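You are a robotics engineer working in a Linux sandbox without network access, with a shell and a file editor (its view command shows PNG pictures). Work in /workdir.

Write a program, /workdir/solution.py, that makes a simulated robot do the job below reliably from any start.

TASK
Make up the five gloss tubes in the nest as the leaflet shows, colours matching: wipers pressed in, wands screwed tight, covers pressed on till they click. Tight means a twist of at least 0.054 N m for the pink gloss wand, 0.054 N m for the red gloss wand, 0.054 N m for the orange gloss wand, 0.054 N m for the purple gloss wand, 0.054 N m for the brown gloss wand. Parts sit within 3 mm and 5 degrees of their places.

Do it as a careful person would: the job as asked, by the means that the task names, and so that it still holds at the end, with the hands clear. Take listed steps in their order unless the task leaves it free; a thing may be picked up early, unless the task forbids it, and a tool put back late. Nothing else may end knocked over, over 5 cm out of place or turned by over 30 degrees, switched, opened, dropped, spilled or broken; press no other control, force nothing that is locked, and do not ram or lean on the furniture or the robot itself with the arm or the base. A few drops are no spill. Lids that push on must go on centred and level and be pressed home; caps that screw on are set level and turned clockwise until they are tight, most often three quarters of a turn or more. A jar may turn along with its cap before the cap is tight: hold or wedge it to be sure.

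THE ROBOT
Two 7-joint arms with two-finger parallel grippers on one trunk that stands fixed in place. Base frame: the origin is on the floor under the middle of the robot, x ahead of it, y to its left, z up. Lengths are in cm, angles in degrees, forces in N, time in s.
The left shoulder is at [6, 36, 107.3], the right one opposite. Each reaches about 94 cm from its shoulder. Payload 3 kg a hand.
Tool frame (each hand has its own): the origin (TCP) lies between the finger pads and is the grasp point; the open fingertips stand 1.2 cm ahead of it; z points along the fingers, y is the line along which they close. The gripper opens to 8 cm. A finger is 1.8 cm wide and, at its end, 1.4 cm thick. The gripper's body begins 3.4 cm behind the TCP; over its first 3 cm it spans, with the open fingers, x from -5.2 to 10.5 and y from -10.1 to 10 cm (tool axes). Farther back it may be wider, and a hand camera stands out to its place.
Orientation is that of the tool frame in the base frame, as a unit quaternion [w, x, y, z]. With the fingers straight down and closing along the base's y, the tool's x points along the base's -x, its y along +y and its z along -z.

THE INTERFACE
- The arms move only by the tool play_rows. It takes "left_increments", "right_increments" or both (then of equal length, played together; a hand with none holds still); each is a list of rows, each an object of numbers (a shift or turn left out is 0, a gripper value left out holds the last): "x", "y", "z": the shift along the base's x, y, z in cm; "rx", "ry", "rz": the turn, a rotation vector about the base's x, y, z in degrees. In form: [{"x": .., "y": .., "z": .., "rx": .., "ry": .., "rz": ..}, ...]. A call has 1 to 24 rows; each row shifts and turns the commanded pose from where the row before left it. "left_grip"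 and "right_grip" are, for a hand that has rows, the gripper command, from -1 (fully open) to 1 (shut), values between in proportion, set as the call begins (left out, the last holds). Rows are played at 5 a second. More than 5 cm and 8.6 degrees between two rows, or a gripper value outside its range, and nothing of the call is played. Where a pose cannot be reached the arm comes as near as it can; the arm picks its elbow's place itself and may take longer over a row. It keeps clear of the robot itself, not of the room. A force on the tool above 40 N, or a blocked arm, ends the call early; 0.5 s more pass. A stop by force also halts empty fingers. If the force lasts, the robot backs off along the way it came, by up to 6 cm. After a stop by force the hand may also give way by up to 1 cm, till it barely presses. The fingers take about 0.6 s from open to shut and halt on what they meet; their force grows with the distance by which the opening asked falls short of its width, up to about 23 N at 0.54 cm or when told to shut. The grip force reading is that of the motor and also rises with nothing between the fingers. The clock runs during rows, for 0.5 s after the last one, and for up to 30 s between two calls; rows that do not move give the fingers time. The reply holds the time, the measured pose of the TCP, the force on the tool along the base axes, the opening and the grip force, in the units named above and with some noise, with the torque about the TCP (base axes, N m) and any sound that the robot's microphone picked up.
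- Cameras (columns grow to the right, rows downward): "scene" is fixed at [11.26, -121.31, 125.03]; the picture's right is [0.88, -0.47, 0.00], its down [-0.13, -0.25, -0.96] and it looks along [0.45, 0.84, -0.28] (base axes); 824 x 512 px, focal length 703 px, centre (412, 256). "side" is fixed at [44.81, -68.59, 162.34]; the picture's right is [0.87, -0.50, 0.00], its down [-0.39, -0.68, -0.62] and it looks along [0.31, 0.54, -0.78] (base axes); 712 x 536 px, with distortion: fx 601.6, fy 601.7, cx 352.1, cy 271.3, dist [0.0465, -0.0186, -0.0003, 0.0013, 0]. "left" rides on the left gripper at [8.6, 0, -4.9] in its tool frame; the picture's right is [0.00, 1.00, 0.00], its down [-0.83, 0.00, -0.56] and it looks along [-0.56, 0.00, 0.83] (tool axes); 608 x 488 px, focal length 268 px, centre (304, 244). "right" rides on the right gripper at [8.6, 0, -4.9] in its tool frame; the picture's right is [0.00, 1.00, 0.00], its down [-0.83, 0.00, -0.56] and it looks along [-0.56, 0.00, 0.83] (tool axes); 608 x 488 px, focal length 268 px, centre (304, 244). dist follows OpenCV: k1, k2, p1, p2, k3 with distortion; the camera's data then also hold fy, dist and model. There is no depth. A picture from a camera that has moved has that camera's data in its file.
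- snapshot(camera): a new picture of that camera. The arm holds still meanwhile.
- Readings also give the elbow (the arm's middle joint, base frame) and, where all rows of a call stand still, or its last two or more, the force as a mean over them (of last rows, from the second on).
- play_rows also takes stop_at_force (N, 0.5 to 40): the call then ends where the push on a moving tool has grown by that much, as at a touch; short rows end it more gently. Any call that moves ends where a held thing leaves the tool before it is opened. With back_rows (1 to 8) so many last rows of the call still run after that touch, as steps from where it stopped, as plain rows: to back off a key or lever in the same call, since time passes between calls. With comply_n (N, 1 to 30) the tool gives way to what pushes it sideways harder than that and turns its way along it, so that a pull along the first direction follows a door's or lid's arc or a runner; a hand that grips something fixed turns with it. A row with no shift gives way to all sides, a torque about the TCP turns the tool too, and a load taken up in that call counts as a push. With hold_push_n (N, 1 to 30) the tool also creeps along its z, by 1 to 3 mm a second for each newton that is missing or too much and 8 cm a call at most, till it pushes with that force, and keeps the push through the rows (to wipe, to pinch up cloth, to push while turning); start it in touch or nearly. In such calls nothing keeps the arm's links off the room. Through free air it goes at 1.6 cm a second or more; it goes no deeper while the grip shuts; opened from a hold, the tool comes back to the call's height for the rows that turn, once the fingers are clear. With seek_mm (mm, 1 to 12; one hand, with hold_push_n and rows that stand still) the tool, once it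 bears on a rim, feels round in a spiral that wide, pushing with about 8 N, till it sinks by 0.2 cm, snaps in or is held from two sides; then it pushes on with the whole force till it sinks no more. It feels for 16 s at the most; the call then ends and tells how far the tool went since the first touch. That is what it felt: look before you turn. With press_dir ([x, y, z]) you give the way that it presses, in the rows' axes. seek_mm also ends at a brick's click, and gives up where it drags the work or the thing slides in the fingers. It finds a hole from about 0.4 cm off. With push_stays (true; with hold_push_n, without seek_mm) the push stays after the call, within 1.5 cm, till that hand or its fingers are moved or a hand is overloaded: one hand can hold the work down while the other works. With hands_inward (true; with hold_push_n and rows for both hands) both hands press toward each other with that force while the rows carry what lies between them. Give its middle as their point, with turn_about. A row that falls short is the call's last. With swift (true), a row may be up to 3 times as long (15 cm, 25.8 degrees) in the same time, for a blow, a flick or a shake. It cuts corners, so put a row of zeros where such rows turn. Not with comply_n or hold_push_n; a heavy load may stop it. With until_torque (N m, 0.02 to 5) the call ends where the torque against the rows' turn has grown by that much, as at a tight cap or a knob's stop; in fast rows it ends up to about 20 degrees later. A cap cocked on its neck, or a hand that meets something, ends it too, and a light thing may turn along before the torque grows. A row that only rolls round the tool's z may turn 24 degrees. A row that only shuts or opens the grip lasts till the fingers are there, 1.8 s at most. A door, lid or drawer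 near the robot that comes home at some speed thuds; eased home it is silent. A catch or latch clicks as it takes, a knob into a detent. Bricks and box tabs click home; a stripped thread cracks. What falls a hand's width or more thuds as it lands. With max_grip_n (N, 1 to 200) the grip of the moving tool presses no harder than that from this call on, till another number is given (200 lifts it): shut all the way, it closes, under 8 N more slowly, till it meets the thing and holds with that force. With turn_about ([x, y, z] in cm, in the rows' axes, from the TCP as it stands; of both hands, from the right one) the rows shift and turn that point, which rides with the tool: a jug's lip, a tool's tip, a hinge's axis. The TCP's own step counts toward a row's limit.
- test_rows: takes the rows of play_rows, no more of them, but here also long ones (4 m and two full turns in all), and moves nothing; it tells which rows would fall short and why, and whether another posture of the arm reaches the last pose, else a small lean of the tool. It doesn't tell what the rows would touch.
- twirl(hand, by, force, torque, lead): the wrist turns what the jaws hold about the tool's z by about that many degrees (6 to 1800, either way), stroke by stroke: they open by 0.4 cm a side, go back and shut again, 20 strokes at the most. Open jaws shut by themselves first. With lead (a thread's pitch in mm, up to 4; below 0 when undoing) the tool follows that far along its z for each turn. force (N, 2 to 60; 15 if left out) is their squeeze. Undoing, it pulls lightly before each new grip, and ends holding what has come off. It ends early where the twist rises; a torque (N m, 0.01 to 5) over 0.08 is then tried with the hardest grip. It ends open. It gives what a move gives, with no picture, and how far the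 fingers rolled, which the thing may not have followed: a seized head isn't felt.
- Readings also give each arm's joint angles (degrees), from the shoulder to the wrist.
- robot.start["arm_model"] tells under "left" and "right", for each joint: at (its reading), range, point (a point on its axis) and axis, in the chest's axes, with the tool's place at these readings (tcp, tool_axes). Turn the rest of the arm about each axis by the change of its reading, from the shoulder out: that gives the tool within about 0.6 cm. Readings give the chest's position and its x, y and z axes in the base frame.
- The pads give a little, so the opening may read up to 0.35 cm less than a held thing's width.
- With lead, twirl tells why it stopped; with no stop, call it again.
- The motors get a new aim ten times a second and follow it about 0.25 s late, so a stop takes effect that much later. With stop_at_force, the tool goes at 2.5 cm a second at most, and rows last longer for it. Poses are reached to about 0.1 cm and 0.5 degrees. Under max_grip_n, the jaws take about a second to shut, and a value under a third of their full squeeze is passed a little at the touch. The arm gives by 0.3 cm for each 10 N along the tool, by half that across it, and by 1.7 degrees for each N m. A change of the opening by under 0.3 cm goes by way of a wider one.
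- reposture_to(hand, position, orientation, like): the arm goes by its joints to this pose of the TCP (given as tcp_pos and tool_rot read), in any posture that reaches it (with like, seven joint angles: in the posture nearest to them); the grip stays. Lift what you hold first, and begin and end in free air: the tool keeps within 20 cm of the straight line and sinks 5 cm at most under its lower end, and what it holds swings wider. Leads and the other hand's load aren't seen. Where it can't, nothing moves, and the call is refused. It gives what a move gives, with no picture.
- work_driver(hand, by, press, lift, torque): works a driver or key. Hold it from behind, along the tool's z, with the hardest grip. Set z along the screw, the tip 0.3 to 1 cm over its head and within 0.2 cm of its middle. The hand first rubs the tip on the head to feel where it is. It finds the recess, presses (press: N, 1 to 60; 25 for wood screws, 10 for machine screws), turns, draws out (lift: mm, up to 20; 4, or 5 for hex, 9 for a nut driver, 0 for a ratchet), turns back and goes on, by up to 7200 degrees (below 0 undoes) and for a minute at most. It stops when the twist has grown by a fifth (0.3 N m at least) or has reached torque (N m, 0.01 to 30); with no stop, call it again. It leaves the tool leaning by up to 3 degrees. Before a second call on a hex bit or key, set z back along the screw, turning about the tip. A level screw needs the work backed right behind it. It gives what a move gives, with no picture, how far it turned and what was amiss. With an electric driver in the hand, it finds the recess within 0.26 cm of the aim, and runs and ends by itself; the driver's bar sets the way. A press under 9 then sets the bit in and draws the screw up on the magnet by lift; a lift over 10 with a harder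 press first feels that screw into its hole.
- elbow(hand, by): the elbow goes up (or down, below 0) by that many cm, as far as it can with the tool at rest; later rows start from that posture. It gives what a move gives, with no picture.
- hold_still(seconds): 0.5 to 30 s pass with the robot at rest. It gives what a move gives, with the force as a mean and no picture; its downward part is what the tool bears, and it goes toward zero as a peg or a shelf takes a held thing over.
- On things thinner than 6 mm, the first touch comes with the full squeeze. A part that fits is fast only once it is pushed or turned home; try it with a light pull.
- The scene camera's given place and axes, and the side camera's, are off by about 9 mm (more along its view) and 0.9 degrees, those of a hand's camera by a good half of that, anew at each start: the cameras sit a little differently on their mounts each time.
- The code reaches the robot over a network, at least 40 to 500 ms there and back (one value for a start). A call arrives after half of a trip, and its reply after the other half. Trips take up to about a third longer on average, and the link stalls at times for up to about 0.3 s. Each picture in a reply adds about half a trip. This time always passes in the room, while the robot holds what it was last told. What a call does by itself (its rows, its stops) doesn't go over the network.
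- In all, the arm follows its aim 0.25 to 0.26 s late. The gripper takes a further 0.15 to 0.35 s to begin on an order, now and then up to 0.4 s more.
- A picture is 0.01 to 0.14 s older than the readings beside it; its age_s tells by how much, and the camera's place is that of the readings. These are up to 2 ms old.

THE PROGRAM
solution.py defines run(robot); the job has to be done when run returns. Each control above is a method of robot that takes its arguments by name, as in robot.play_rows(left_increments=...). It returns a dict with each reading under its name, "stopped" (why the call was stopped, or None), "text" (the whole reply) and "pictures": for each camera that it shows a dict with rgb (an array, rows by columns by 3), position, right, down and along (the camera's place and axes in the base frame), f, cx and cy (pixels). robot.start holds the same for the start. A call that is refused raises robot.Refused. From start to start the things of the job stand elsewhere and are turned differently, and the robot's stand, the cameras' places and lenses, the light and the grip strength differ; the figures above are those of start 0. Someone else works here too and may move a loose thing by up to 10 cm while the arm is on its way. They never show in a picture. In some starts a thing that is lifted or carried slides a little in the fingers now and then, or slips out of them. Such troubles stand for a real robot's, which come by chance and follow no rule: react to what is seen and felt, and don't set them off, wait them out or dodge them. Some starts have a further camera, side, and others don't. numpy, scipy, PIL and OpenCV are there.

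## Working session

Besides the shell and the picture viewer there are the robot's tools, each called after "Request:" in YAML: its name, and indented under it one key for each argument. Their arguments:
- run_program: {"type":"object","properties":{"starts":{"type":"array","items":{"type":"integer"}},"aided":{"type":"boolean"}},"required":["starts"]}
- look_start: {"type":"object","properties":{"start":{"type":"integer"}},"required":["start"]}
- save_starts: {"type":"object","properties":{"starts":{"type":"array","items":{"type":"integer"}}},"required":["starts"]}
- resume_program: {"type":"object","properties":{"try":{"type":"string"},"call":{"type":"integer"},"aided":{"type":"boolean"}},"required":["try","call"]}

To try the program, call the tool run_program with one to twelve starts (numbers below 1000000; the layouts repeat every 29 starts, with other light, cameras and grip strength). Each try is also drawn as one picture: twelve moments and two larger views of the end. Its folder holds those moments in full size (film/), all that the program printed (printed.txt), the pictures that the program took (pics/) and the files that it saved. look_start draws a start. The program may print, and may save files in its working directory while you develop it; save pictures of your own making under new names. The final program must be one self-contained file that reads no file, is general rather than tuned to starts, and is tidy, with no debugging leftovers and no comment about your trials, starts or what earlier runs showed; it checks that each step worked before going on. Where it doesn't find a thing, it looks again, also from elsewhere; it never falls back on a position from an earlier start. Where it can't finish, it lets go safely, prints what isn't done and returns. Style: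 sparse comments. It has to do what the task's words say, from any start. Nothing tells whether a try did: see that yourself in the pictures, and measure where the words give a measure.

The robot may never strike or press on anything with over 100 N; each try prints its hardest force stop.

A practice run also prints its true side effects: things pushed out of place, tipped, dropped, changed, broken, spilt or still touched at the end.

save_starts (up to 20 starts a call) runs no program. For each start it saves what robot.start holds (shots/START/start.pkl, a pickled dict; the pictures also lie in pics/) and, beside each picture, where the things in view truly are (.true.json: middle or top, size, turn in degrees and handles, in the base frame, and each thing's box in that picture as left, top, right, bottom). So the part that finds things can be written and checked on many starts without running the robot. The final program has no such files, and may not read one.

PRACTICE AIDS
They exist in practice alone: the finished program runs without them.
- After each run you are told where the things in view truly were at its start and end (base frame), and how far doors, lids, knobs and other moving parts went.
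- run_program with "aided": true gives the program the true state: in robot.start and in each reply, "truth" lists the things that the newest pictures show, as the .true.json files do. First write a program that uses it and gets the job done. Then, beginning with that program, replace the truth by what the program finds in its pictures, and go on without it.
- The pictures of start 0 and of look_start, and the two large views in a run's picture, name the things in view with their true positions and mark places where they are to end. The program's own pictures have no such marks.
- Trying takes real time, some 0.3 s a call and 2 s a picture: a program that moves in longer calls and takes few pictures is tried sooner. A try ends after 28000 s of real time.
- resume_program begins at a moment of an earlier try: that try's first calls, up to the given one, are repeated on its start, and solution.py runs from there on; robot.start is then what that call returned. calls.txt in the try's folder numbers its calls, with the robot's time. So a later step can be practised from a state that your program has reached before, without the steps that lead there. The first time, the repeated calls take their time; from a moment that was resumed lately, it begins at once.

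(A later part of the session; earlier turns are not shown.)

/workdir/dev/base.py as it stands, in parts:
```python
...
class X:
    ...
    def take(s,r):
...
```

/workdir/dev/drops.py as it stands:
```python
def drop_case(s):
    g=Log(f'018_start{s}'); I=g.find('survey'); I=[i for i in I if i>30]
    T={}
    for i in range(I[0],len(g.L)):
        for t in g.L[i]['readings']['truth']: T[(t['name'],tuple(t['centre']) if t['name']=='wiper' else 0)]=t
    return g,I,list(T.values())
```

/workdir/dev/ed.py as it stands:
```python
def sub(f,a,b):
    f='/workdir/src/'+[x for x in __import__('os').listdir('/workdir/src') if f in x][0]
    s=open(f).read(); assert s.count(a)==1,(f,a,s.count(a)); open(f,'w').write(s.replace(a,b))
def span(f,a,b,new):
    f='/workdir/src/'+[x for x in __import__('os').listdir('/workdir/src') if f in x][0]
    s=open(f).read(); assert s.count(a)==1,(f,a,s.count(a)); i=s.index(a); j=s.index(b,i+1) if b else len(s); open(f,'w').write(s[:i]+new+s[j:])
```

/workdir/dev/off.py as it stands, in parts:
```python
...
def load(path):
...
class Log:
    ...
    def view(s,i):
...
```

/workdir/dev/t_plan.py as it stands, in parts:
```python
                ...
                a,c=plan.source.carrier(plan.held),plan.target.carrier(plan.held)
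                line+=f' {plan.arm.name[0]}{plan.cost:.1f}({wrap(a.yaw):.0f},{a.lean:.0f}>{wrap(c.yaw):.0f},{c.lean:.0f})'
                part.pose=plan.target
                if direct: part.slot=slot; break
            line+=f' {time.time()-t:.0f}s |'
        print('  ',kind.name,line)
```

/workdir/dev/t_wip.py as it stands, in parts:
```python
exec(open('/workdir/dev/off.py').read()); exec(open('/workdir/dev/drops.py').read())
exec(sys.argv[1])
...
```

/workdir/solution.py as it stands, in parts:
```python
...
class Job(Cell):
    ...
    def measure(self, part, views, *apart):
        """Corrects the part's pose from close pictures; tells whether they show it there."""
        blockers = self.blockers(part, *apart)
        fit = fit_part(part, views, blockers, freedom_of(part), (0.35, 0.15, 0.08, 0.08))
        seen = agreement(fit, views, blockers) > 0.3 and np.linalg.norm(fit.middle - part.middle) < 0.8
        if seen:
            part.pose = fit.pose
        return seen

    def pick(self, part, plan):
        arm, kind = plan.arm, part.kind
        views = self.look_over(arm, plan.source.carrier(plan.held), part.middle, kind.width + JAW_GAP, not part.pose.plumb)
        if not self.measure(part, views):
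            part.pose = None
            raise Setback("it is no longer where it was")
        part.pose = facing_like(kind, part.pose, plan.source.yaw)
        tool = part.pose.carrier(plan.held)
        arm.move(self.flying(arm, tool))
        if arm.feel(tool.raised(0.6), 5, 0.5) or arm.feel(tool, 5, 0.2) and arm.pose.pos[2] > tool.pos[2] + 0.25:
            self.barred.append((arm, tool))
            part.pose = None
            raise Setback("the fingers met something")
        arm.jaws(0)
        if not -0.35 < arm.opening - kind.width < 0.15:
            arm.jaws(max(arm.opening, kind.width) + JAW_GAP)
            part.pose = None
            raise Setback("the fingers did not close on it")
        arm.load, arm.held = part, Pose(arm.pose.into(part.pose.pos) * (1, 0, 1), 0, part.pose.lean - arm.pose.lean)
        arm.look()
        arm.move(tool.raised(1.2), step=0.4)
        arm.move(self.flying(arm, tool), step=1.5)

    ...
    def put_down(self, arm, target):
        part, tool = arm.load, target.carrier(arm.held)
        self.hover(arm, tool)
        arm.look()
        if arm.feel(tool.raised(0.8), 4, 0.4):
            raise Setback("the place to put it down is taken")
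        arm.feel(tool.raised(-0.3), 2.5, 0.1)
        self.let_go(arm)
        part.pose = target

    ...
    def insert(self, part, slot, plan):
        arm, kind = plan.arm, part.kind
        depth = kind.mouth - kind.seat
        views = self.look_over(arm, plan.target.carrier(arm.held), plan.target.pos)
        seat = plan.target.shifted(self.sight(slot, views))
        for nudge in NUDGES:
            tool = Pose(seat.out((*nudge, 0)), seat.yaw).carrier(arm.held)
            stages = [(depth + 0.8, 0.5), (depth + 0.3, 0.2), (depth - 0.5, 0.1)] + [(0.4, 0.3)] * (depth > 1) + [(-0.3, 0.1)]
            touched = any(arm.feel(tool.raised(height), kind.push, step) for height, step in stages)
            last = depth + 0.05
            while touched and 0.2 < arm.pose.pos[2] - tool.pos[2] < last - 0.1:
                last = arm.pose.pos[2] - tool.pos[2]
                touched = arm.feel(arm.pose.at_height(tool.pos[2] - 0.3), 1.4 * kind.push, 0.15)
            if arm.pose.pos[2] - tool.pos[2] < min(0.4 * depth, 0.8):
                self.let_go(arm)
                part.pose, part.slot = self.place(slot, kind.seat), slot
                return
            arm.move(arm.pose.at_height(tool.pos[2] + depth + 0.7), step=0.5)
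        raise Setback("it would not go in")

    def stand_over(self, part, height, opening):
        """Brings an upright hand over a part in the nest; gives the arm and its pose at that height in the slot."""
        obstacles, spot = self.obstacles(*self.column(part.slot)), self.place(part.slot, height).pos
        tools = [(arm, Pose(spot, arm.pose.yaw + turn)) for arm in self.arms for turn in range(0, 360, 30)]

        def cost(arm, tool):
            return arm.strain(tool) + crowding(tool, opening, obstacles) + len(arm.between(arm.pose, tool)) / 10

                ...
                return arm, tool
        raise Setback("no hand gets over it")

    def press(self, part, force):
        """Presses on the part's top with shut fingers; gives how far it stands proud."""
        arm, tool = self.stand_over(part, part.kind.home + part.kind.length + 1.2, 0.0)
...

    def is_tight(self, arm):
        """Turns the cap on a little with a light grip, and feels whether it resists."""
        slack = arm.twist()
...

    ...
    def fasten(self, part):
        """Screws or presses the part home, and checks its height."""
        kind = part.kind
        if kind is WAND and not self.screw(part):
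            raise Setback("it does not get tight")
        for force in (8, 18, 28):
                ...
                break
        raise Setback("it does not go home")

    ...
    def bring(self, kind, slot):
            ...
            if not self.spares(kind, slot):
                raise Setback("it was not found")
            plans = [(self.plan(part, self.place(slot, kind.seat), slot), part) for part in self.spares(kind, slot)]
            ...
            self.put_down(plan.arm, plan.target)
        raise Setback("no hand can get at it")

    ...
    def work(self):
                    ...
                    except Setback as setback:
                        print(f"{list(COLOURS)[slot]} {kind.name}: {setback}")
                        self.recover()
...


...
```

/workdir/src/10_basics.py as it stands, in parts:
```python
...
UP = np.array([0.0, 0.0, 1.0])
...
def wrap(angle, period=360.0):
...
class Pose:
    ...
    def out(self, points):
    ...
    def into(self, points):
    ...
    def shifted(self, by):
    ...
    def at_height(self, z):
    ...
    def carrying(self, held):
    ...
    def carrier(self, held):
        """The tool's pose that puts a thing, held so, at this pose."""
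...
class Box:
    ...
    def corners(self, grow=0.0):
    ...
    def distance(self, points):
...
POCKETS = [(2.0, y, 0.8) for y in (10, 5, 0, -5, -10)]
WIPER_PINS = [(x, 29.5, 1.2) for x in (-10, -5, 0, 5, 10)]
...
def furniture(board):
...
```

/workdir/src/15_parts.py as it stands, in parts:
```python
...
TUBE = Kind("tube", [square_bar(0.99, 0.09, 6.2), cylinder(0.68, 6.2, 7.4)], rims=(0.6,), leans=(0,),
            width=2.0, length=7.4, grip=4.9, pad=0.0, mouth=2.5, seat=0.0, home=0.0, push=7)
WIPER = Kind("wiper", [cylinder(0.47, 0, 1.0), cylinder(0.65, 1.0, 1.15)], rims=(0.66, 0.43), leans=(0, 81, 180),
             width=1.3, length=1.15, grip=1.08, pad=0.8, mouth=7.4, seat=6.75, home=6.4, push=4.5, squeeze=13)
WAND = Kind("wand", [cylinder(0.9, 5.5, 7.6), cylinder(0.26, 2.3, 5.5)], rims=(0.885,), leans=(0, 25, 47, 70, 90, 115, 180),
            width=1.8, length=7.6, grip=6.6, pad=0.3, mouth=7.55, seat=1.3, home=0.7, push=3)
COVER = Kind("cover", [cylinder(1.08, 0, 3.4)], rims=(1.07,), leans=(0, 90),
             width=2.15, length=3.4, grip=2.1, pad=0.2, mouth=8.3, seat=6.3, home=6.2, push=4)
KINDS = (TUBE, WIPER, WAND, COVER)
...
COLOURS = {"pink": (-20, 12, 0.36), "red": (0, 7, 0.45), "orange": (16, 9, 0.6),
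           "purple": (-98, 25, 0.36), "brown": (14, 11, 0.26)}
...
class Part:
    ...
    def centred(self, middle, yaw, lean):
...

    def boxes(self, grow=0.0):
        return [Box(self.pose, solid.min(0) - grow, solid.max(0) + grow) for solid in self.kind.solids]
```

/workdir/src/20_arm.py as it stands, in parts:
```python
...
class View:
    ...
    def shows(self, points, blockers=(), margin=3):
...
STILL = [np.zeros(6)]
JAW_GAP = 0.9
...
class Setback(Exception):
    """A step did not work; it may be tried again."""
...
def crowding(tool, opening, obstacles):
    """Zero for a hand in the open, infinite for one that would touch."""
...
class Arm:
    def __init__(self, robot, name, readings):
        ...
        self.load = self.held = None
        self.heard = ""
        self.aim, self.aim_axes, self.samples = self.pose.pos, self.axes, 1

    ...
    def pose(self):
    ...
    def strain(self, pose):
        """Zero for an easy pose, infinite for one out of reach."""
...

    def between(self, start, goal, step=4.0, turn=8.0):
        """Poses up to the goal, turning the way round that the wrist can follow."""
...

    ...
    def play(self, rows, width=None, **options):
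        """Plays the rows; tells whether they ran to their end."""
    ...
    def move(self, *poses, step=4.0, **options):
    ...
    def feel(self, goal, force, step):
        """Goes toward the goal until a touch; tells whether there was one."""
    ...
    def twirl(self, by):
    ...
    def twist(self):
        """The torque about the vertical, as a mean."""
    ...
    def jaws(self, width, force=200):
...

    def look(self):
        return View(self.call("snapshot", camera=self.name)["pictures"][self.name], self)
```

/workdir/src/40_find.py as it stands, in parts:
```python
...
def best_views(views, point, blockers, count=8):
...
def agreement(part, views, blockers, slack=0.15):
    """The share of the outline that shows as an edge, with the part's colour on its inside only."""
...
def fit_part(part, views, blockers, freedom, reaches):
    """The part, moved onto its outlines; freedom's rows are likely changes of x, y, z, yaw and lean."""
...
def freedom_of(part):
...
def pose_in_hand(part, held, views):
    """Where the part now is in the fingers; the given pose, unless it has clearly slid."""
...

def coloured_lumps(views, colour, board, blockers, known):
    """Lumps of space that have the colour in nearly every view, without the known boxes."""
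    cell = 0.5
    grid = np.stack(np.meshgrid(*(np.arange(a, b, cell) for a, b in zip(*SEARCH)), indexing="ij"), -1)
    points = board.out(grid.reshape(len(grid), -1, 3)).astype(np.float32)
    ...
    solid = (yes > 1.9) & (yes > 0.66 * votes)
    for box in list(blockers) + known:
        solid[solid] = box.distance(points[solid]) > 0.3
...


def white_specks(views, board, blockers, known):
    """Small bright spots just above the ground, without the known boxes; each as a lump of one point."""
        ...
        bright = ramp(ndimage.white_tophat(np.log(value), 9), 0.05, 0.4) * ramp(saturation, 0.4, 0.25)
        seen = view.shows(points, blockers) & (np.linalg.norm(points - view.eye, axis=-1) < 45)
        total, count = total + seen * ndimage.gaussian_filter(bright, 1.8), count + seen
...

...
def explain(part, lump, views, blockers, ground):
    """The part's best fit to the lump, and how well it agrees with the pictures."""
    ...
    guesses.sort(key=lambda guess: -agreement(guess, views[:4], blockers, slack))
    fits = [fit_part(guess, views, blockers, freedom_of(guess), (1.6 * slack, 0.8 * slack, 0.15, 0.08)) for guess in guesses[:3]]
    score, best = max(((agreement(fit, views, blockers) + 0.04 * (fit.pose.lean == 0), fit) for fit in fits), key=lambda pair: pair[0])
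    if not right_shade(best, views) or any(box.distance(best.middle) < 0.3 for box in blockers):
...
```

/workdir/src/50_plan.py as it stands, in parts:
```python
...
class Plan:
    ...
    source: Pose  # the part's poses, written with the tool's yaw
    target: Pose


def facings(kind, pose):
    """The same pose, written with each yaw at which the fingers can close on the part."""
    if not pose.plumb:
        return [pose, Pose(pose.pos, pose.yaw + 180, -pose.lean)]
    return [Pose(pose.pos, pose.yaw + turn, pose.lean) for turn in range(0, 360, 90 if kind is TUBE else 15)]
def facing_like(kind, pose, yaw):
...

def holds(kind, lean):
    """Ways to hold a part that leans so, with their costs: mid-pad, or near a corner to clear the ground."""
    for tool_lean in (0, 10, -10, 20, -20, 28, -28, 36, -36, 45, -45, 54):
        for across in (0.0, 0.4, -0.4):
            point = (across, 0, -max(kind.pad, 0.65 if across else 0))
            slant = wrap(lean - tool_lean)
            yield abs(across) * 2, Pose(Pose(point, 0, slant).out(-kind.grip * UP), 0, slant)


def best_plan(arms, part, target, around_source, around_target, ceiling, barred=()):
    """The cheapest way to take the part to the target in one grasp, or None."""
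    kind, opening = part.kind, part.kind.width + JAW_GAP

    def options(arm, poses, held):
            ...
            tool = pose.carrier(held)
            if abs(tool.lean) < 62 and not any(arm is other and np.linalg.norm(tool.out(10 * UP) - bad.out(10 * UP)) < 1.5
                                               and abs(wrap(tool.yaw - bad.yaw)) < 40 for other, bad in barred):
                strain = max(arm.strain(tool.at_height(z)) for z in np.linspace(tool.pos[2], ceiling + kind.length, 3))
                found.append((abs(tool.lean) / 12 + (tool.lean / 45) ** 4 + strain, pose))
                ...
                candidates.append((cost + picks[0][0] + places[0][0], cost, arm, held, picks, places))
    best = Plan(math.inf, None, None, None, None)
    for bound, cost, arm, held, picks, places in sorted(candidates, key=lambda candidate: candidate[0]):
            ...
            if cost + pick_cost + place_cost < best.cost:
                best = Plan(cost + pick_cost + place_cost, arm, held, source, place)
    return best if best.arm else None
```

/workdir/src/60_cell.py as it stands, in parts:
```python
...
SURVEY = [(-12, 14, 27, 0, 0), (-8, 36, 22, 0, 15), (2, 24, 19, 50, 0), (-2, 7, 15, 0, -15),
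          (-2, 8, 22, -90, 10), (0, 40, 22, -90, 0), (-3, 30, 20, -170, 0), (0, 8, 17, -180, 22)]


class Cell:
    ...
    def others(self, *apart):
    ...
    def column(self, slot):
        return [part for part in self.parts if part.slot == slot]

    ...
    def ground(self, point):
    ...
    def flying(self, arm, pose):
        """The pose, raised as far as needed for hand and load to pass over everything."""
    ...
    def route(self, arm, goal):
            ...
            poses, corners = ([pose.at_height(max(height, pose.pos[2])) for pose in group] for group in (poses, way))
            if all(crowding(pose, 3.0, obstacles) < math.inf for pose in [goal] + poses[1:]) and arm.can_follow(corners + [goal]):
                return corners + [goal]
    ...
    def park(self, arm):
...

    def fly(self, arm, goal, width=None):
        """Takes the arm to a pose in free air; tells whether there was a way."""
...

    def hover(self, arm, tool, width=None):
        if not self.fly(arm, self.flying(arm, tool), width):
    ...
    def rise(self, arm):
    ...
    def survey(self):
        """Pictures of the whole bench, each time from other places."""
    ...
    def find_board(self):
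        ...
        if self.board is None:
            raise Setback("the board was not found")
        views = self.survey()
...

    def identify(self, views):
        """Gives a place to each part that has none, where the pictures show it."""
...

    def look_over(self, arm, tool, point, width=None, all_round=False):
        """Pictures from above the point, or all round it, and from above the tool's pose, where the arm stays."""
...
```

```bash
cd /workdir && python - <<'E'
exec(open('/workdir/dev/ed.py').read())
span('50_','def holds','def best_plan','''def holds(kind, lean):
    """Ways to hold a part that leans so, with their costs: mid-pad, or near a corner to clear the ground."""
    grip = kind.length - kind.grip if abs(lean) > 150 and kind is not WAND else kind.grip
    for tool_lean in (0, 10, -10, 20, -20, 28, -28, 36, -36, 45, -45, 54):
        for across in (0.0, 0.4, -0.4):
            point = (across, 0, -max(kind.pad + 0.1, 0.65) if across else -kind.pad)
            slant = wrap(lean - tool_lean)
            yield abs(across) * 2, Pose(Pose(point, 0, slant).out(-grip * UP), 0, slant)


''')
sub('50_','''            if abs(tool.lean) < 62 and not any(arm is other and np.linalg.norm(tool.out(10 * UP) - bad.out(10 * UP)) < 1.5
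                                               and abs(wrap(tool.yaw - bad.yaw)) < 40 for other, bad in barred):
''','''            if abs(tool.lean) < (47 if kind is WIPER else 62) and not arm.is_barred(tool):
''')
sub('50_',', ceiling, barred=()):',', ceiling):')
sub('20_','''        self.heard = ""
''','''        self.heard, self.barred = "", []
''')
sub('20_','''    def between(self''','''    def is_barred(self, pose):
        """Whether the pose is like one that has proved out of reach."""
        return any(np.linalg.norm(pose.out(10 * UP) - bad.out(10 * UP)) < 1.5 and abs(wrap(pose.yaw - bad.yaw)) < 40
                   for bad in self.barred)

    def between(self''')
sub('60_','for pose in [goal] + poses[1:]) and arm','for pose in poses[1:]) and arm')
span('60_','    def fly(','    def hover','''    def make_room(self, arm):
        for other in self.arms:
            if other is not arm:
                self.park(other)

    def fly(self, arm, goal, width=None):
        """Takes the arm to a pose in free air; tells whether there was a way."""
        self.make_room(arm)
        route = arm.strain(goal) + crowding(goal, 3.0, furniture(self.board)) < math.inf and self.route(arm, goal)
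        if route:
            arm.move(*route, width=width)
        return bool(route)

''')
span('60_','    def identify','    def look_over','''    def missing(self, colour):
        return [part for part in self.parts if part.colour == colour and part.pose is None]

    def shown(self, part, views):
        blockers = self.blockers(part, *self.column(part.slot))
        return agreement(part, best_views(views, part.middle, blockers, 5), blockers) > SEEN

    def identify(self, views):
        """Gives a place to each part that has none, where the pictures show it."""
        for pin in self.board.out(WIPER_PINS):
            free = all(np.linalg.norm(part.pose.pos - pin) > 1 for part in self.others())
            if free and self.missing("white") and self.shown(Part(WIPER, "white", Pose(pin)), views):
                self.missing("white")[0].pose = Pose(pin)
        for colour in filter(self.missing, [*COLOURS, "white"]):
            missing, known = self.missing(colour), [box for part in self.others() for box in part.boxes(0.2)]
            lumps = white_specks(views, self.board, known) if colour == "white" else coloured_lumps(views, colour, self.board, known)
            fits = {part.kind: [explain(part, lump, views, self.blockers(), self.ground) for lump in lumps]
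                    for part in {part.kind: part for part in missing}.values()}
            scores = np.reshape([score for part in missing for score, _ in fits[part.kind]], (len(missing), len(lumps)))
            for row, column in zip(*linear_sum_assignment(-scores)):
                if scores[row, column] > FOUND:
                    missing[row].pose = fits[missing[row].kind][column][1].pose

    def search(self):
        """Looks the bench over again, for lost parts and for moved ones."""
        for _ in range(2):
            views = self.survey()
            for part in self.others():
                if not part.fast and not self.shown(part, views):
                    part.pose = part.slot = None
            self.identify(views)
            if all(part.pose for part in self.parts):
                break

''')
sub('60_','if part.slot == slot]','if slot is not None and part.slot == slot]')
sub('60_','(0, 8, 17, -180, 22)]\n','(0, 8, 17, -180, 22)]\nSEEN, FOUND = 0.35, 0.5  # least agreement with the pictures, at an expected place and at a new one\n')
sub('40_','def coloured_lumps(views, colour, board, blockers, known):','def coloured_lumps(views, colour, board, known):')
sub('40_','''    cell = 0.5
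    grid = np.stack(np.meshgrid(*(np.arange(a, b, cell)''','''    cell, blockers = 0.5, furniture(board)
    grid = np.stack(np.meshgrid(*(np.arange(a, b, cell)''')
sub('40_','for box in list(blockers) + known','for box in blockers + known')
sub('40_','def white_specks(views, board, blockers, known):','def white_specks(views, board, known):')
sub('40_','seen = view.shows(points, blockers) & (np.linalg.norm(points - view.eye, axis=-1) < 45)','seen = view.shows(points, furniture(board)) & (np.linalg.norm(points - view.eye, axis=-1) < 45)')
E
cat > src/70_job.py <<'E'


# ---------------------------------------------------------------- the job

NUDGES = [(0, 0)] * 3 + [(0.1, 0), (-0.1, 0), (0, 0.1), (0, -0.1), (0.22, 0), (-0.22, 0), (0.36, 0), (-0.36, 0)]
TIGHT_NM = 0.054
TRIES = 4
GIVE = 0.07  # how far the hand backs off after a touch


class Job(Cell):
    def place(self, slot, height):
        return Pose(self.board.out(POCKETS[slot]) + height * UP, self.board.yaw)

    def spares(self, kind, slot):
        colour = "white" if kind is WIPER else list(COLOURS)[slot]
        return [part for part in self.others() if part.kind is kind and part.colour == colour and part.slot is None]

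    def plan(self, part, target, slot=None, source=None):
        return best_plan(self.arms, replace(part, pose=source or part.pose), target, self.obstacles(part),
                         self.obstacles(part, *self.column(slot)), self.ceiling)

    def free_places(self, part, yaw, lean):
        """Poses with this yaw and lean in which the part has room on the board."""
        raised = [box for box in self.obstacles(part) if box.corners()[:, 2].max() > self.board.pos[2] + 0.1]
        turned = part.centred((0, 0, 0), yaw, lean).pose
        turned = turned.raised(0.15 - turned.out(np.concatenate(part.kind.solids + [[(0, 0, 0)]]))[:, 2].min())
        axis = turned.out(np.linspace(0, part.kind.length, 5)[:, None] * UP)
        for xs, ys in itertools.product(((-11, -9, -7), (10, 12)), ((-4, 0, 4), (-14, -11, -8), (8, 11, 14))):
            spots = self.board.out([(x, y, 0) for x in xs for y in ys])
            room = np.min([box.distance(spots[:, None] + axis) for box in raised], (0, 2))
            if room.max() > 2.2:
                yield turned.shifted(spots[room.argmax()])

    def plan_stopover(self, part, slot):
        """A way to put the part down where one grasp can fit it, or else more nearly upright."""
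        kind, lean = part.kind, abs(part.pose.lean)
        if lean > 150:
            leans = {lean - 73: 90, lean - 65: 90}  # as let go: as it settles
        elif kind is WIPER:
            leans = {max(lean - 65, 0): 0}
        else:
            leans = {rest: rest for rest in [0] * (kind is not WAND) + [90] * (lean > 25 or kind is WAND)}
        best, least = None, math.inf
        for let_go, settled in leans.items():
            for heading in range(0, 360, 45) if let_go else (0,):
                for stop in self.free_places(part, self.board.yaw + heading, let_go):
                    second = self.plan(part, self.place(slot, kind.seat), slot, Pose(stop.pos - 0.15 * UP, stop.yaw, settled))
                    rest = second.cost if second else 20 if lean > 150 else math.inf
                    first = rest < least and self.plan(part, stop)
                    if first and first.cost + rest < least:
                        best, least = first, first.cost + rest
        return best

    def choose(self, kind, slot):
        """A part for the slot, a plan that the arm can follow, and whether that ends in the slot."""
        if not self.spares(kind, slot):
            raise Setback("it was not found")
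        for _ in range(12):
            plans = [(self.plan(part, self.place(slot, kind.seat), slot), part) for part in self.spares(kind, slot)]
            direct, part = min(plans, key=lambda pair: pair[0].cost if pair[0] else math.inf)
            plan = direct or self.plan_stopover(part, slot)
            if not plan:
                break
            self.make_room(plan.arm)
            beyond = [tool for tool in plan.tools if not self.route(plan.arm, tool)]
            if not beyond:
                return part, plan, bool(direct)
            plan.arm.barred += beyond
        raise Setback("no hand can get at it")

    def measure(self, part, views):
        """Corrects the part's pose from close pictures; tells whether they show it there."""
        blockers = self.blockers(part)
        fit = fit_part(part, views, blockers, freedom_of(part), (min(0.35, part.kind.length / 5), 0.15, 0.08, 0.08))
        seen = agreement(fit, views, blockers) > SEEN and np.linalg.norm(fit.middle - part.middle) < 0.8
        part.pose = fit.pose if seen else None
        return seen

    def pick(self, part, plan):
        arm, kind = plan.arm, part.kind
        views = self.look_over(arm, plan.tools[0], part.middle, kind.width + JAW_GAP, not part.pose.plumb)
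        if not self.measure(part, views):
            raise Setback("it is no longer where it was")
        source, part.pose = facing_like(kind, part.pose, plan.source.yaw), None
        tool = source.carrier(plan.held)
        arm.move(tool.at_height(arm.pose.pos[2]))
        if arm.feel(tool.raised(0.6), 5, 0.5) or arm.feel(tool, 5, 0.2) and arm.pose.pos[2] > tool.pos[2] + 0.25:
            arm.barred.append(tool)
            raise Setback("the fingers met something")
        arm.grasp(kind.squeeze)
        if not -0.5 < arm.opening - kind.width < 0.15:
            arm.jaws(max(arm.opening, kind.width) + JAW_GAP)
            raise Setback("the fingers did not close on it")
        part.pose = source
        arm.load, arm.held = part, Pose(arm.pose.into(source.pos) * (1, 0, 1), 0, source.lean - arm.pose.lean)
        arm.move(tool.raised(1.2), step=0.4)
        arm.move(self.flying(arm, tool), step=1.5)

    def carry(self, arm, target):
        """Takes the load over the target, and sees whether it has slid in the fingers."""
        if arm.load.kind is WIPER:
            self.hover(arm, target.carrier(arm.held))
        else:
            arm.held = pose_in_hand(arm.load, arm.held, self.look_over(arm, target.carrier(arm.held), target.pos))

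    def let_go(self, arm):
        part, arm.load = arm.load, None
        part.pose = arm.pose.carrying(arm.held)
        arm.jaws(part.kind.width + JAW_GAP)
        self.rise(arm)

    def put_down(self, arm, target):
        self.carry(arm, target)
        part, tool = arm.load, target.carrier(arm.held)
        if arm.feel(tool.raised(1.5), 4, 0.4):
            raise Setback("the place to put it down is taken")
        arm.feel(tool.raised(-0.5), 2.5, 0.1)
        self.let_go(arm)
        part.pose = target.raised(-0.15)

    def insert(self, part, slot, plan):
        arm, kind, seat = plan.arm, part.kind, plan.target
        depth = kind.mouth - kind.seat
        self.carry(arm, seat)
        for nudge in NUDGES:
            tool = Pose(seat.out((*nudge, 0)), seat.yaw).carrier(arm.held)
            stages = [(depth + 0.8, 0.5), (depth + 0.3, 0.2), (depth - 0.5, 0.1)] + [(0.4, 0.3)] * (depth > 1) + [(-0.3, 0.1)]
            touched = any(arm.feel(tool.raised(height), kind.push, step) for height, step in stages)
            last = depth + 0.05
            while touched and 0.2 < arm.pose.pos[2] - tool.pos[2] < last - 0.1:
                last = arm.pose.pos[2] - tool.pos[2]
                touched = arm.feel(arm.pose.at_height(tool.pos[2] - 0.3), 1.4 * kind.push, 0.15)
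            if arm.pose.pos[2] - tool.pos[2] < min(0.4 * depth, 0.8):
                self.let_go(arm)
                part.pose, part.slot = self.place(slot, kind.seat), slot
                return
            arm.move(arm.pose.at_height(max(arm.pose.pos[2], tool.pos[2] + depth) + 0.7), step=0.5)
        raise Setback("it would not go in")

    def bring(self, kind, slot):
        """Sets a part of this kind into the slot, by way of stopovers if one grasp cannot."""
        for _ in range(4):
            part, plan, direct = self.choose(kind, slot)
            self.pick(part, plan)
            for arm in self.arms:
                arm.heard = ""
            if direct:
                self.insert(part, slot, plan)
                return
            self.put_down(plan.arm, plan.target)
            if plan.target.lean % 90:
                part.pose = None
                self.search()
        raise Setback("it could not be stood up")

    def stand_over(self, part, height, opening):
        """Brings an upright hand over a part in the nest; gives the arm and its pose at that height in the slot."""
        obstacles, spot = self.obstacles(*self.column(part.slot)), self.place(part.slot, height).pos
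        tools = [(arm, Pose(spot, arm.pose.yaw + turn)) for arm in self.arms for turn in range(0, 360, 30)]

        def cost(arm, tool):
            return arm.strain(tool) + crowding(tool, opening, obstacles) + len(arm.between(arm.pose, tool)) / 10

        for arm, tool in sorted(tools, key=lambda pair: cost(*pair))[:6]:
            if self.fly(arm, self.flying(arm, tool), opening):
                return arm, tool
        raise Setback("no hand gets over it")

    def press(self, part, force):
        """Presses on the part's top with shut fingers; gives how far it stands proud."""
        arm, tool = self.stand_over(part, part.kind.home + part.kind.length + 1.2, 0.0)
        arm.jaws(0)
        arm.feel(tool.raised(-1.0), force, 0.12)
        proud = arm.pose.pos[2] - tool.pos[2] - GIVE
        self.rise(arm)
        return proud

    def is_tight(self, arm):
        """Turns the cap on a little with a light grip, and feels whether it resists."""
        slack = arm.twist()
        arm.jaws(0, 12)
        for _ in range(6):
            arm.play([np.array([0, 0, 0, 0, 0, -1.5])] * 2 + STILL)
            tight = arm.twist() - slack > 1.6 * TIGHT_NM
            if tight:
                break
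        arm.jaws(WAND.width + JAW_GAP)
        return tight

    def screw(self, part):
        arm, tool = self.stand_over(part, WAND.seat + WAND.grip + 0.5, WAND.width + JAW_GAP)
        if arm.feel(tool.raised(1.0), 5, 0.4) or arm.feel(tool, 5, 0.3):
            raise Setback("the fingers met something")
        for _ in range(4):
            arm.twirl(900)
            tight = self.is_tight(arm)
            if tight:
                break
            arm.move(tool.raised(-0.2))
        self.rise(arm)
        return tight

    def snapped(self):
        return any(word in arm.heard for arm in self.arms for word in ("snap", "click"))

    def fasten(self, part):
        """Screws or presses the part home, and checks its height."""
        kind = part.kind
        if kind is WAND and not self.screw(part):
            raise Setback("it does not get tight")
        for force in (8, 18, 28):
            proud = self.press(part, force)
            if abs(proud) < 0.25 and (kind in (TUBE, WAND) or self.snapped()):
                part.pose, part.fast = self.place(part.slot, kind.home), True
                return
            if abs(proud) > 0.6:
                break
        raise Setback("it does not go home")

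    def put_back(self, arm):
        """Frees the hand: its load goes where it came from, or else to a free place."""
        part, now = arm.load, arm.pose.carrying(arm.held)
        for target in [part.pose, *self.free_places(part, now.yaw, now.lean)]:
            if arm.load:
                with suppress(Setback):
                    self.put_down(arm, target)
        if arm.load:
            raise Setback(f"the {part} could not be put back")
        part.pose = None

    def clear_hands(self):
        for arm in self.arms:
            with suppress(Setback):
                self.rise(arm)
            if arm.load:
                self.put_back(arm)

    def fit_all(self, kind):
        level = KINDS.index(kind)
        awkward_first = sorted(reversed(range(len(POCKETS))),
                               key=lambda slot: all(part.pose.plumb for part in self.spares(kind, slot)))
        for slot in awkward_first * TRIES:
            if sum(part.fast for part in self.column(slot)) == level:
                try:
                    if len(self.column(slot)) == level:
                        self.bring(kind, slot)
                    self.fasten(self.column(slot)[-1])
                except Setback as setback:
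                    print(f"{list(COLOURS)[slot]} {kind.name}: {setback}")
                    self.clear_hands()
                    self.search()

    def inspect(self):
        views = self.survey()
        for part in self.others():
            if part.fast and part.kind in (TUBE, COVER):
                part.fast = self.shown(part, views)

    def work(self):
        self.identify(self.find_board())
        if not all(part.pose for part in self.parts):
            self.search()
        for kind in KINDS:
            self.fit_all(kind)
        self.inspect()

    def finish(self):
        for arm in self.arms if self.board else ():
            with suppress(Setback):
                if arm.load:
                    arm.feel(arm.pose.at_height(self.board.pos[2]), 3, 0.3)
                    self.let_go(arm)
                self.park(arm)
        undone = [f"{colour} {kind.name}" for slot, colour in enumerate(COLOURS) for kind in KINDS
                  if not any(part.fast and part.kind is kind for part in self.column(slot))]
        print(f"Not done: {', '.join(undone)}." if undone else "All five tubes are made up.")


def run(robot):
    job = Job(robot)
    try:
        job.work()
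    except Setback as setback:
        print(f"Stopped: {setback}")
    job.finish()
E
python - <<'E'
exec(open('/workdir/dev/ed.py').read())
sub('50_','''    target: Pose

''','''    target: Pose

    @property
    def tools(self):
        return self.source.carrier(self.held), self.target.carrier(self.held)

''')
sub('20_','''    def look(self)''','''    def grasp(self, force):
        """Shuts softly, so that thin rims do not bite into the pads, and then squeezes."""
        self.jaws(0, 7)
        self.jaws(None, force)

    def look(self)''')
E
cat > dev/t_stop.py <<'E'
exec(open('/workdir/dev/off.py').read()); exec(open('/workdir/dev/drops.py').read())
for s in map(int,sys.argv[1:]):
    g,I,T=drop_case(s); j=g.job(len(g.L)-1); vs=[g.view(i) for i in I]
    lost=[p for p in j.parts if p.kind is WIPER or str(p) in('pink wand','red wand')]
    for p in lost: p.pose=None
    t=time.time(); j.identify(vs); print('==',s,round(time.time()-t))
    for k,p in enumerate(j.parts[:5]): p.slot=k; p.pose=j.place(k,0)
    for p in lost:
        if not p.pose: print(p,'not found'); continue
        t=min(T,key=lambda t:np.linalg.norm(p.pose.out(UP*p.kind.length/2)-t['centre']))
        line=f"{p} {j.board.into(p.middle)} {p.pose.lean:.0f}/{t['tilt']} err {np.linalg.norm(p.pose.out(UP*p.kind.length/2)-t['centre']):.2f}"; keep=p.pose; t=time.time()
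        for k in range(4):
            d=j.plan(p,j.place(1,p.kind.seat),1); plan=d or j.plan_stopover(p,1)
            if not plan: line+=' NONE'; break
            a,c=plan.tools; line+=f' {plan.arm.name[0]}{plan.cost:.1f}({wrap(a.yaw):.0f},{a.lean:.0f}>{wrap(c.yaw):.0f},{c.lean:.0f})'
            if d: break
            q=replace(p,pose=plan.target); l=min(p.kind.leans,key=lambda l:abs(l-abs(q.pose.lean)))*np.sign(q.pose.lean)
            q=q.centred(q.middle,q.pose.yaw,l); p.pose=q.pose.raised(j.board.pos[2]-q.pose.out(np.concatenate(p.kind.solids))[:,2].min())
        p.pose=keep; print(line,f'{time.time()-t:.0f}s')
E
(python dev/t_stop.py 2 3 > /tmp/a.txt & python dev/t_stop.py 4 7 > /tmp/b.txt; wait); cat /tmp/a.txt /tmp/b.txt | tr -s ' '
```

```text
== 2 9
white wiper [ 4.69 14.24 0.58] 81/81 err 0.08 NONE 19s
white wiper [-3.9 12.83 0.58] 81/81 err 0.09 NONE 19s
white wiper [-3.36 29.93 0.53] 0/81 err 6.88 l1.0(15,0>-75,0) 0s
white wiper [-6.74 35.74 -0.4 ] 0/81 err 0.28 l2.3(-90,0>-75,0) 0s
white wiper [-7.2 -9.34 0.56] 81/0 err 2.04 NONE 19s
pink wand [-7.51 -4.34 0.94] 90/90 err 0.04 NONE 3s
red wand [ 3.57 -12.53 4.61] 47/47 err 0.02 r10.5(90,-10>-0,-57) 0s
== 3 10
white wiper [-5.97 14.76 0.66] 180/180 err 0.12 l9.6(-150,45>-135,-20) l10.5(-135,36>-75,-45) 66s
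white wiper [ 9.09 15.99 0.5 ] 0/180 err 0.16 l0.4(-90,0>-75,0) 0s
white wiper [4.53 7.81 3.88] 81/0 err 0.26 NONE 23s
white wiper [-7.16 40.33 -0.34] 81/81 err 0.10 l10.0(-28,-20>-135,45) l0.4(-90,0>-75,0) 22s
white wiper not found
pink wand [-14.15 -11.01 0.9 ] 90/90 err 0.09 r12.0(116,45>-0,-45) 0s
red wand [ 5.41 -18.47 1.24] 64/0 err 5.36 NONE 4s
== 4 9
white wiper [-9.85 13.21 0.67] 180/180 err 0.06 l10.1(-165,45>-135,-20) l10.5(-135,36>-75,-45) 74s
white wiper not found
white wiper [11.79 16.47 0.56] 81/180 err 0.22 NONE 24s
white wiper [-5.53 26.55 0.52] 0/0 err 11.84 l0.4(-75,0>-75,0) 0s
white wiper not found
pink wand [ -1.12 -12.48 4.61] 47/47 err 0.03 r11.7(-89,10>180,57) 0s
red wand [ 7.39 -19.15 0.99] 86/90 err 0.77 NONE 5s
== 7 10
white wiper [10.16 12.52 0.5 ] 0/180 err 0.11 l0.5(-135,0>-90,0) 1s
white wiper [-8.99 28.28 0.66] 180/0 err 7.68 l9.2(-45,28>-0,-37) NONE 76s
white wiper [4.74 7.41 3.87] 81/0 err 0.46 NONE 20s
white wiper [-9.57 13.68 0.67] 180/180 err 0.07 l9.5(-135,45>-135,-20) l10.5(-135,36>-90,-45) 70s
white wiper [ 5.74 -14.3 0.56] 81/90 err 2.48 NONE 23s
pink wand [-7.88 -9.38 0.9 ] 90/90 err 0.04 l3.1(-124,0>-0,0) l11.8(180,45>-90,-45) 5s
red wand [ 6.13 -19.4 1. ] 87/90 err 0.09 NONE 5s
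```

```bash
cd /workdir && python - <<'E'
exec(open('/workdir/dev/ed.py').read())
sub('40_','''    fits = [fit_part(guess, views, blockers, freedom_of(guess), (1.6 * slack, 0.8 * slack, 0.15, 0.08)) for guess in guesses[:3]]
''','''    best_by_lean = [next(guess for guess in guesses if guess.pose.lean == lean) for lean in part.kind.leans]
    fits = [fit_part(guess, views, blockers, freedom_of(guess), (max(0.3, 1.6 * slack), 0.8 * slack, 0.15, 0.08))
            for guess in dict.fromkeys(guesses[:3] + best_by_lean)]
''')
sub('15_','''    def boxes(self''','''    def turned(self, by):
        return self.centred(self.middle, self.pose.yaw + by, self.pose.lean)

    def boxes(self''')
sub('50_','''    target: Pose

''','''    target: Pose
    opening: float
    skew: float = 0.0  # the poses are turned by this much from the true ones

''')
sub('50_','''def best_plan(arms, part, target, around_source''','''def best_plan(arms, part, target, opening, around_source''')
sub('50_','kind, opening = part.kind, part.kind.width + JAW_GAP','kind = part.kind')
sub('50_','Plan(math.inf, None, None, None, None)','Plan(math.inf, None, None, None, None, opening)')
sub('50_','arm, held, source, place)','arm, held, source, place, opening)')
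span('70_','    def plan(self','    def free_places','''    def plan(self, part, target, slot=None, source=None, skew=0):
        """The best single grasp; with a skew, the jaws open wide and pinch the part at that angle."""
        before, after = (replace(part, pose=pose).turned(skew) for pose in (source or part.pose, target))
        opening, around = (part.kind.width + 2, self.obstacles()) if skew else (part.kind.width + JAW_GAP, self.obstacles(part))
        plan = best_plan(self.arms, before, after.pose, opening, around, self.obstacles(part, *self.column(slot)), self.ceiling)
        return plan and replace(plan, skew=skew)

''')
span('70_','    def plan_stopover','    def measure','''    def plan_stopover(self, part, slot, skew):
        """A way to put the part down where one grasp can fit it, or at least where it is easier to take."""
        kind, lean = part.kind, part.pose.lean
        if not self.plan(part, part.pose, skew=skew):
            return None
        if skew:
            leans = {lean: lean}  # as it is let go, and as it settles
        elif abs(lean) > 150:
            leans = {abs(lean) - 65: 90}
        elif kind is WIPER:
            leans = {max(abs(lean) - 65, 0): 0}
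        else:
            leans = {rest: rest for rest in [0] * (kind is not WAND) + [90] * (abs(lean) > 25 or kind is WAND)}
        best, least = None, math.inf
        for let_go, settled in leans.items():
            for heading in range(0, 360, 45) if let_go else (0,):
                for stop in self.free_places(part, self.board.yaw + heading, let_go):
                    rest = Pose(stop.pos - CLEAR * UP, stop.yaw, settled)
                    direct = self.plan(part, self.place(slot, kind.seat), slot, rest)
                    onward = direct or (skew or abs(lean) > 150) and self.plan(part, rest, source=rest)
                    cost = onward.cost + 20 * (not direct) if onward else math.inf
                    first = cost < least and self.plan(part, stop, skew=skew)
                    if first and first.cost + cost < least:
                        best, least = first, first.cost + cost
        return best

    def choose(self, kind, slot, skews):
        """A part for the slot, a plan that the arm can follow, and whether that ends in the slot."""
        if not self.spares(kind, slot):
            raise Setback("it was not found")
        for _ in range(12):
            plans = [(self.plan(part, self.place(slot, kind.seat), slot), part) for part in self.spares(kind, slot)]
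            direct, part = min(plans, key=lambda pair: pair[0].cost if pair[0] else math.inf)
            plan = direct or next(filter(None, (self.plan_stopover(part, slot, skew) for skew in skews)), None)
            if not plan:
                break
            self.make_room(plan.arm)
            beyond = [tool for tool in plan.tools if not self.route(plan.arm, tool)]
            if not beyond:
                return part, plan, bool(direct)
            plan.arm.barred += beyond
        raise Setback("no hand can get at it")

''')
span('70_','    def pick(','    def carry','''    def pick(self, part, plan):
        arm, kind = plan.arm, part.kind
        if not self.measure(part, self.look_over(arm, plan.tools[0], part.middle, plan.opening, not part.pose.plumb)):
            raise Setback("it is no longer where it was")
        source, part.pose = facing_like(kind, part.turned(plan.skew).pose, plan.source.yaw), None
        tool = source.carrier(plan.held)
        arm.move(tool.at_height(arm.pose.pos[2]))
        if arm.feel(tool.raised(0.6), 5, 0.5) or arm.feel(tool, 5, 0.2) and arm.pose.pos[2] > tool.pos[2] + 0.25:
            arm.barred.append(tool)
            raise Setback("the fingers met something")
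        arm.grasp(kind.squeeze)
        if not kind.width - 0.5 < arm.opening < plan.opening - JAW_GAP + 0.15:
            arm.jaws(plan.opening + 0.3)
            raise Setback("the fingers did not close on it")
        part.pose = source
        arm.load, arm.held = part, Pose(arm.pose.into(source.pos) * (1, 0, 1), 0, source.lean - arm.pose.lean)
        arm.move(tool.raised(1.2), step=0.4)
        arm.move(self.flying(arm, tool), step=1.5)

''')
sub('70_','''        arm.jaws(part.kind.width + JAW_GAP)
        self.rise(arm)''','''        arm.jaws(max(part.kind.width, arm.opening) + JAW_GAP)
        self.rise(arm)''')
sub('70_','turned.raised(0.15 - ','turned.raised(CLEAR - ')
sub('70_','target.raised(-0.15)','target.raised(-CLEAR)')
sub('70_','TRIES = 4\n','SKEWS = (0, 20, -20, 40, -40, 60, -60, 90)\nTRIES = 4\nCLEAR = 0.15  # a place to put a part down is planned this far above the board\n')
sub('70_','def bring(self, kind, slot):','def bring(self, kind, slot, skews):')
sub('70_','self.choose(kind, slot)','self.choose(kind, slot, skews)')
sub('70_','        for _ in range(4):\n            part, plan','        for _ in range(5):\n            part, plan')
sub('70_','if plan.target.lean % 90:','if plan.skew or plan.target.lean % 90:')
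sub('70_','for slot in awkward_first * TRIES:','for attempt, slot in itertools.product(range(TRIES), awkward_first):')
sub('70_','self.bring(kind, slot)','self.bring(kind, slot, SKEWS if attempt else SKEWS[:1])')
E
sed -i 's/j.plan_stopover(p,1)/next(filter(None,(j.plan_stopover(p,1,k) for k in SKEWS)),None)/; s/q=replace(p,pose=plan.target);/q=replace(p,pose=plan.target).turned(-plan.skew); line+=f"skew{plan.skew}"*bool(plan.skew);/' dev/t_stop.py
(timeout 560 python -u dev/t_stop.py 2 3 > /tmp/a.txt & timeout 560 python -u dev/t_stop.py 4 7 > /tmp/b.txt; wait); cat /tmp/a.txt /tmp/b.txt | tr -s ' '
```

```text
== 2 12
white wiper [ 4.69 14.24 0.58] 81/81 err 0.08 l8.2(-80,-10>-65,-10)skew-20 r10.6(135,36>60,-45) 7s
white wiper [-3.9 12.83 0.58] 81/81 err 0.09 l3.6(-66,0>-25,0)skew20 r10.6(135,36>60,-45) 7s
white wiper [4.26 7.55 3.78] 0/0 err 0.03 l7.5(0,10>-120,10) 1s
white wiper [-3.36 29.93 0.53] 0/81 err 6.88 l1.0(15,0>-75,0) 0s
white wiper [-6.73 35.86 -0.25] 180/81 err 0.20 l11.0(90,45>-135,-20) l10.6(-135,36>-60,-45) 10s
pink wand [-7.51 -4.34 0.94] 90/90 err 0.04 l5.6(-46,0>-5,0)skew40 r11.9(135,45>60,-45) 8s
red wand [ 3.57 -12.53 4.61] 47/47 err 0.02 r10.5(90,-10>-0,-57) 0s
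== 3 14
white wiper [ 9.27 16.07 0.66] 180/180 err 0.15 l8.4(-75,-20>-135,45) r2.5(65,0>155,0)skew20 r10.6(135,36>60,-45) 58s
white wiper [-7.26 40.47 -0.4 ] 0/81 err 0.17 l0.4(-45,0>-75,0) 0s
white wiper [4.46 7.62 3.78] 0/0 err 0.12 l4.6(0,10>-75,10) 1s
white wiper [-5.97 14.76 0.66] 180/180 err 0.12 l9.6(-150,45>-135,-20) l10.5(-135,36>-75,-45) 26s
white wiper not found
pink wand [-14.15 -11.01 0.89] 91/90 err 0.07 r12.1(116,45>-0,-46) 0s
red wand [ 5.42 -18.51 1.19] 115/115 err 0.13 NONE 0s
== 4 13
white wiper [12.09 16.43 0.67] 180/180 err 0.10 l9.4(-75,-20>180,45) r4.3(20,0>155,0)skew20 r10.6(135,36>60,-45) 60s
white wiper [-7.9 39.98 -0.4 ] 0/0 err 0.15 l0.4(-45,0>-75,0) 0s
white wiper [-5.53 26.55 0.52] 0/0 err 11.84 l0.4(-75,0>-75,0) 0s
white wiper [-9.85 13.21 0.67] 180/180 err 0.06 l10.1(-165,45>-135,-20) l10.5(-135,36>-75,-45) 34s
white wiper [4.17 7.56 3.8 ] 0/0 err 0.11 l6.2(0,10>-75,10) 1s
pink wand [ -1.12 -12.48 4.61] 47/47 err 0.03 r11.7(-89,10>180,57) 0s
red wand [ 7.43 -19.43 0.95] 91/90 err 0.49 NONE 1s
== 7 13
white wiper [-9.57 13.68 0.67] 180/180 err 0.07 l9.5(-135,45>-135,-20) l10.5(-135,36>-90,-45) 30s
white wiper [10.35 12.6 0.66] 180/180 err 0.09 l8.8(-120,-20>180,45) r2.6(20,0>-160,0)skew20 l10.6(180,36>-90,-45) 53s
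white wiper [-8.99 28.28 0.66] 180/0 err 7.68 l9.2(-45,28>-0,-37) r2.7(20,0>-160,0)skew20 l10.6(180,36>-90,-45) 62s
white wiper [4.32 7.56 3.79] 0/0 err 0.10 r5.3(0,10>75,10) 1s
white wiper [ 5.74 -14.3 0.56] 81/90 err 2.48 NONE 0s
pink wand [-7.88 -9.38 0.9 ] 90/90 err 0.04 l3.1(-124,0>-0,0) l11.8(180,45>-90,-45) 5s
red wand [ 6.13 -19.4 1. ] 87/90 err 0.09 NONE 1s
```

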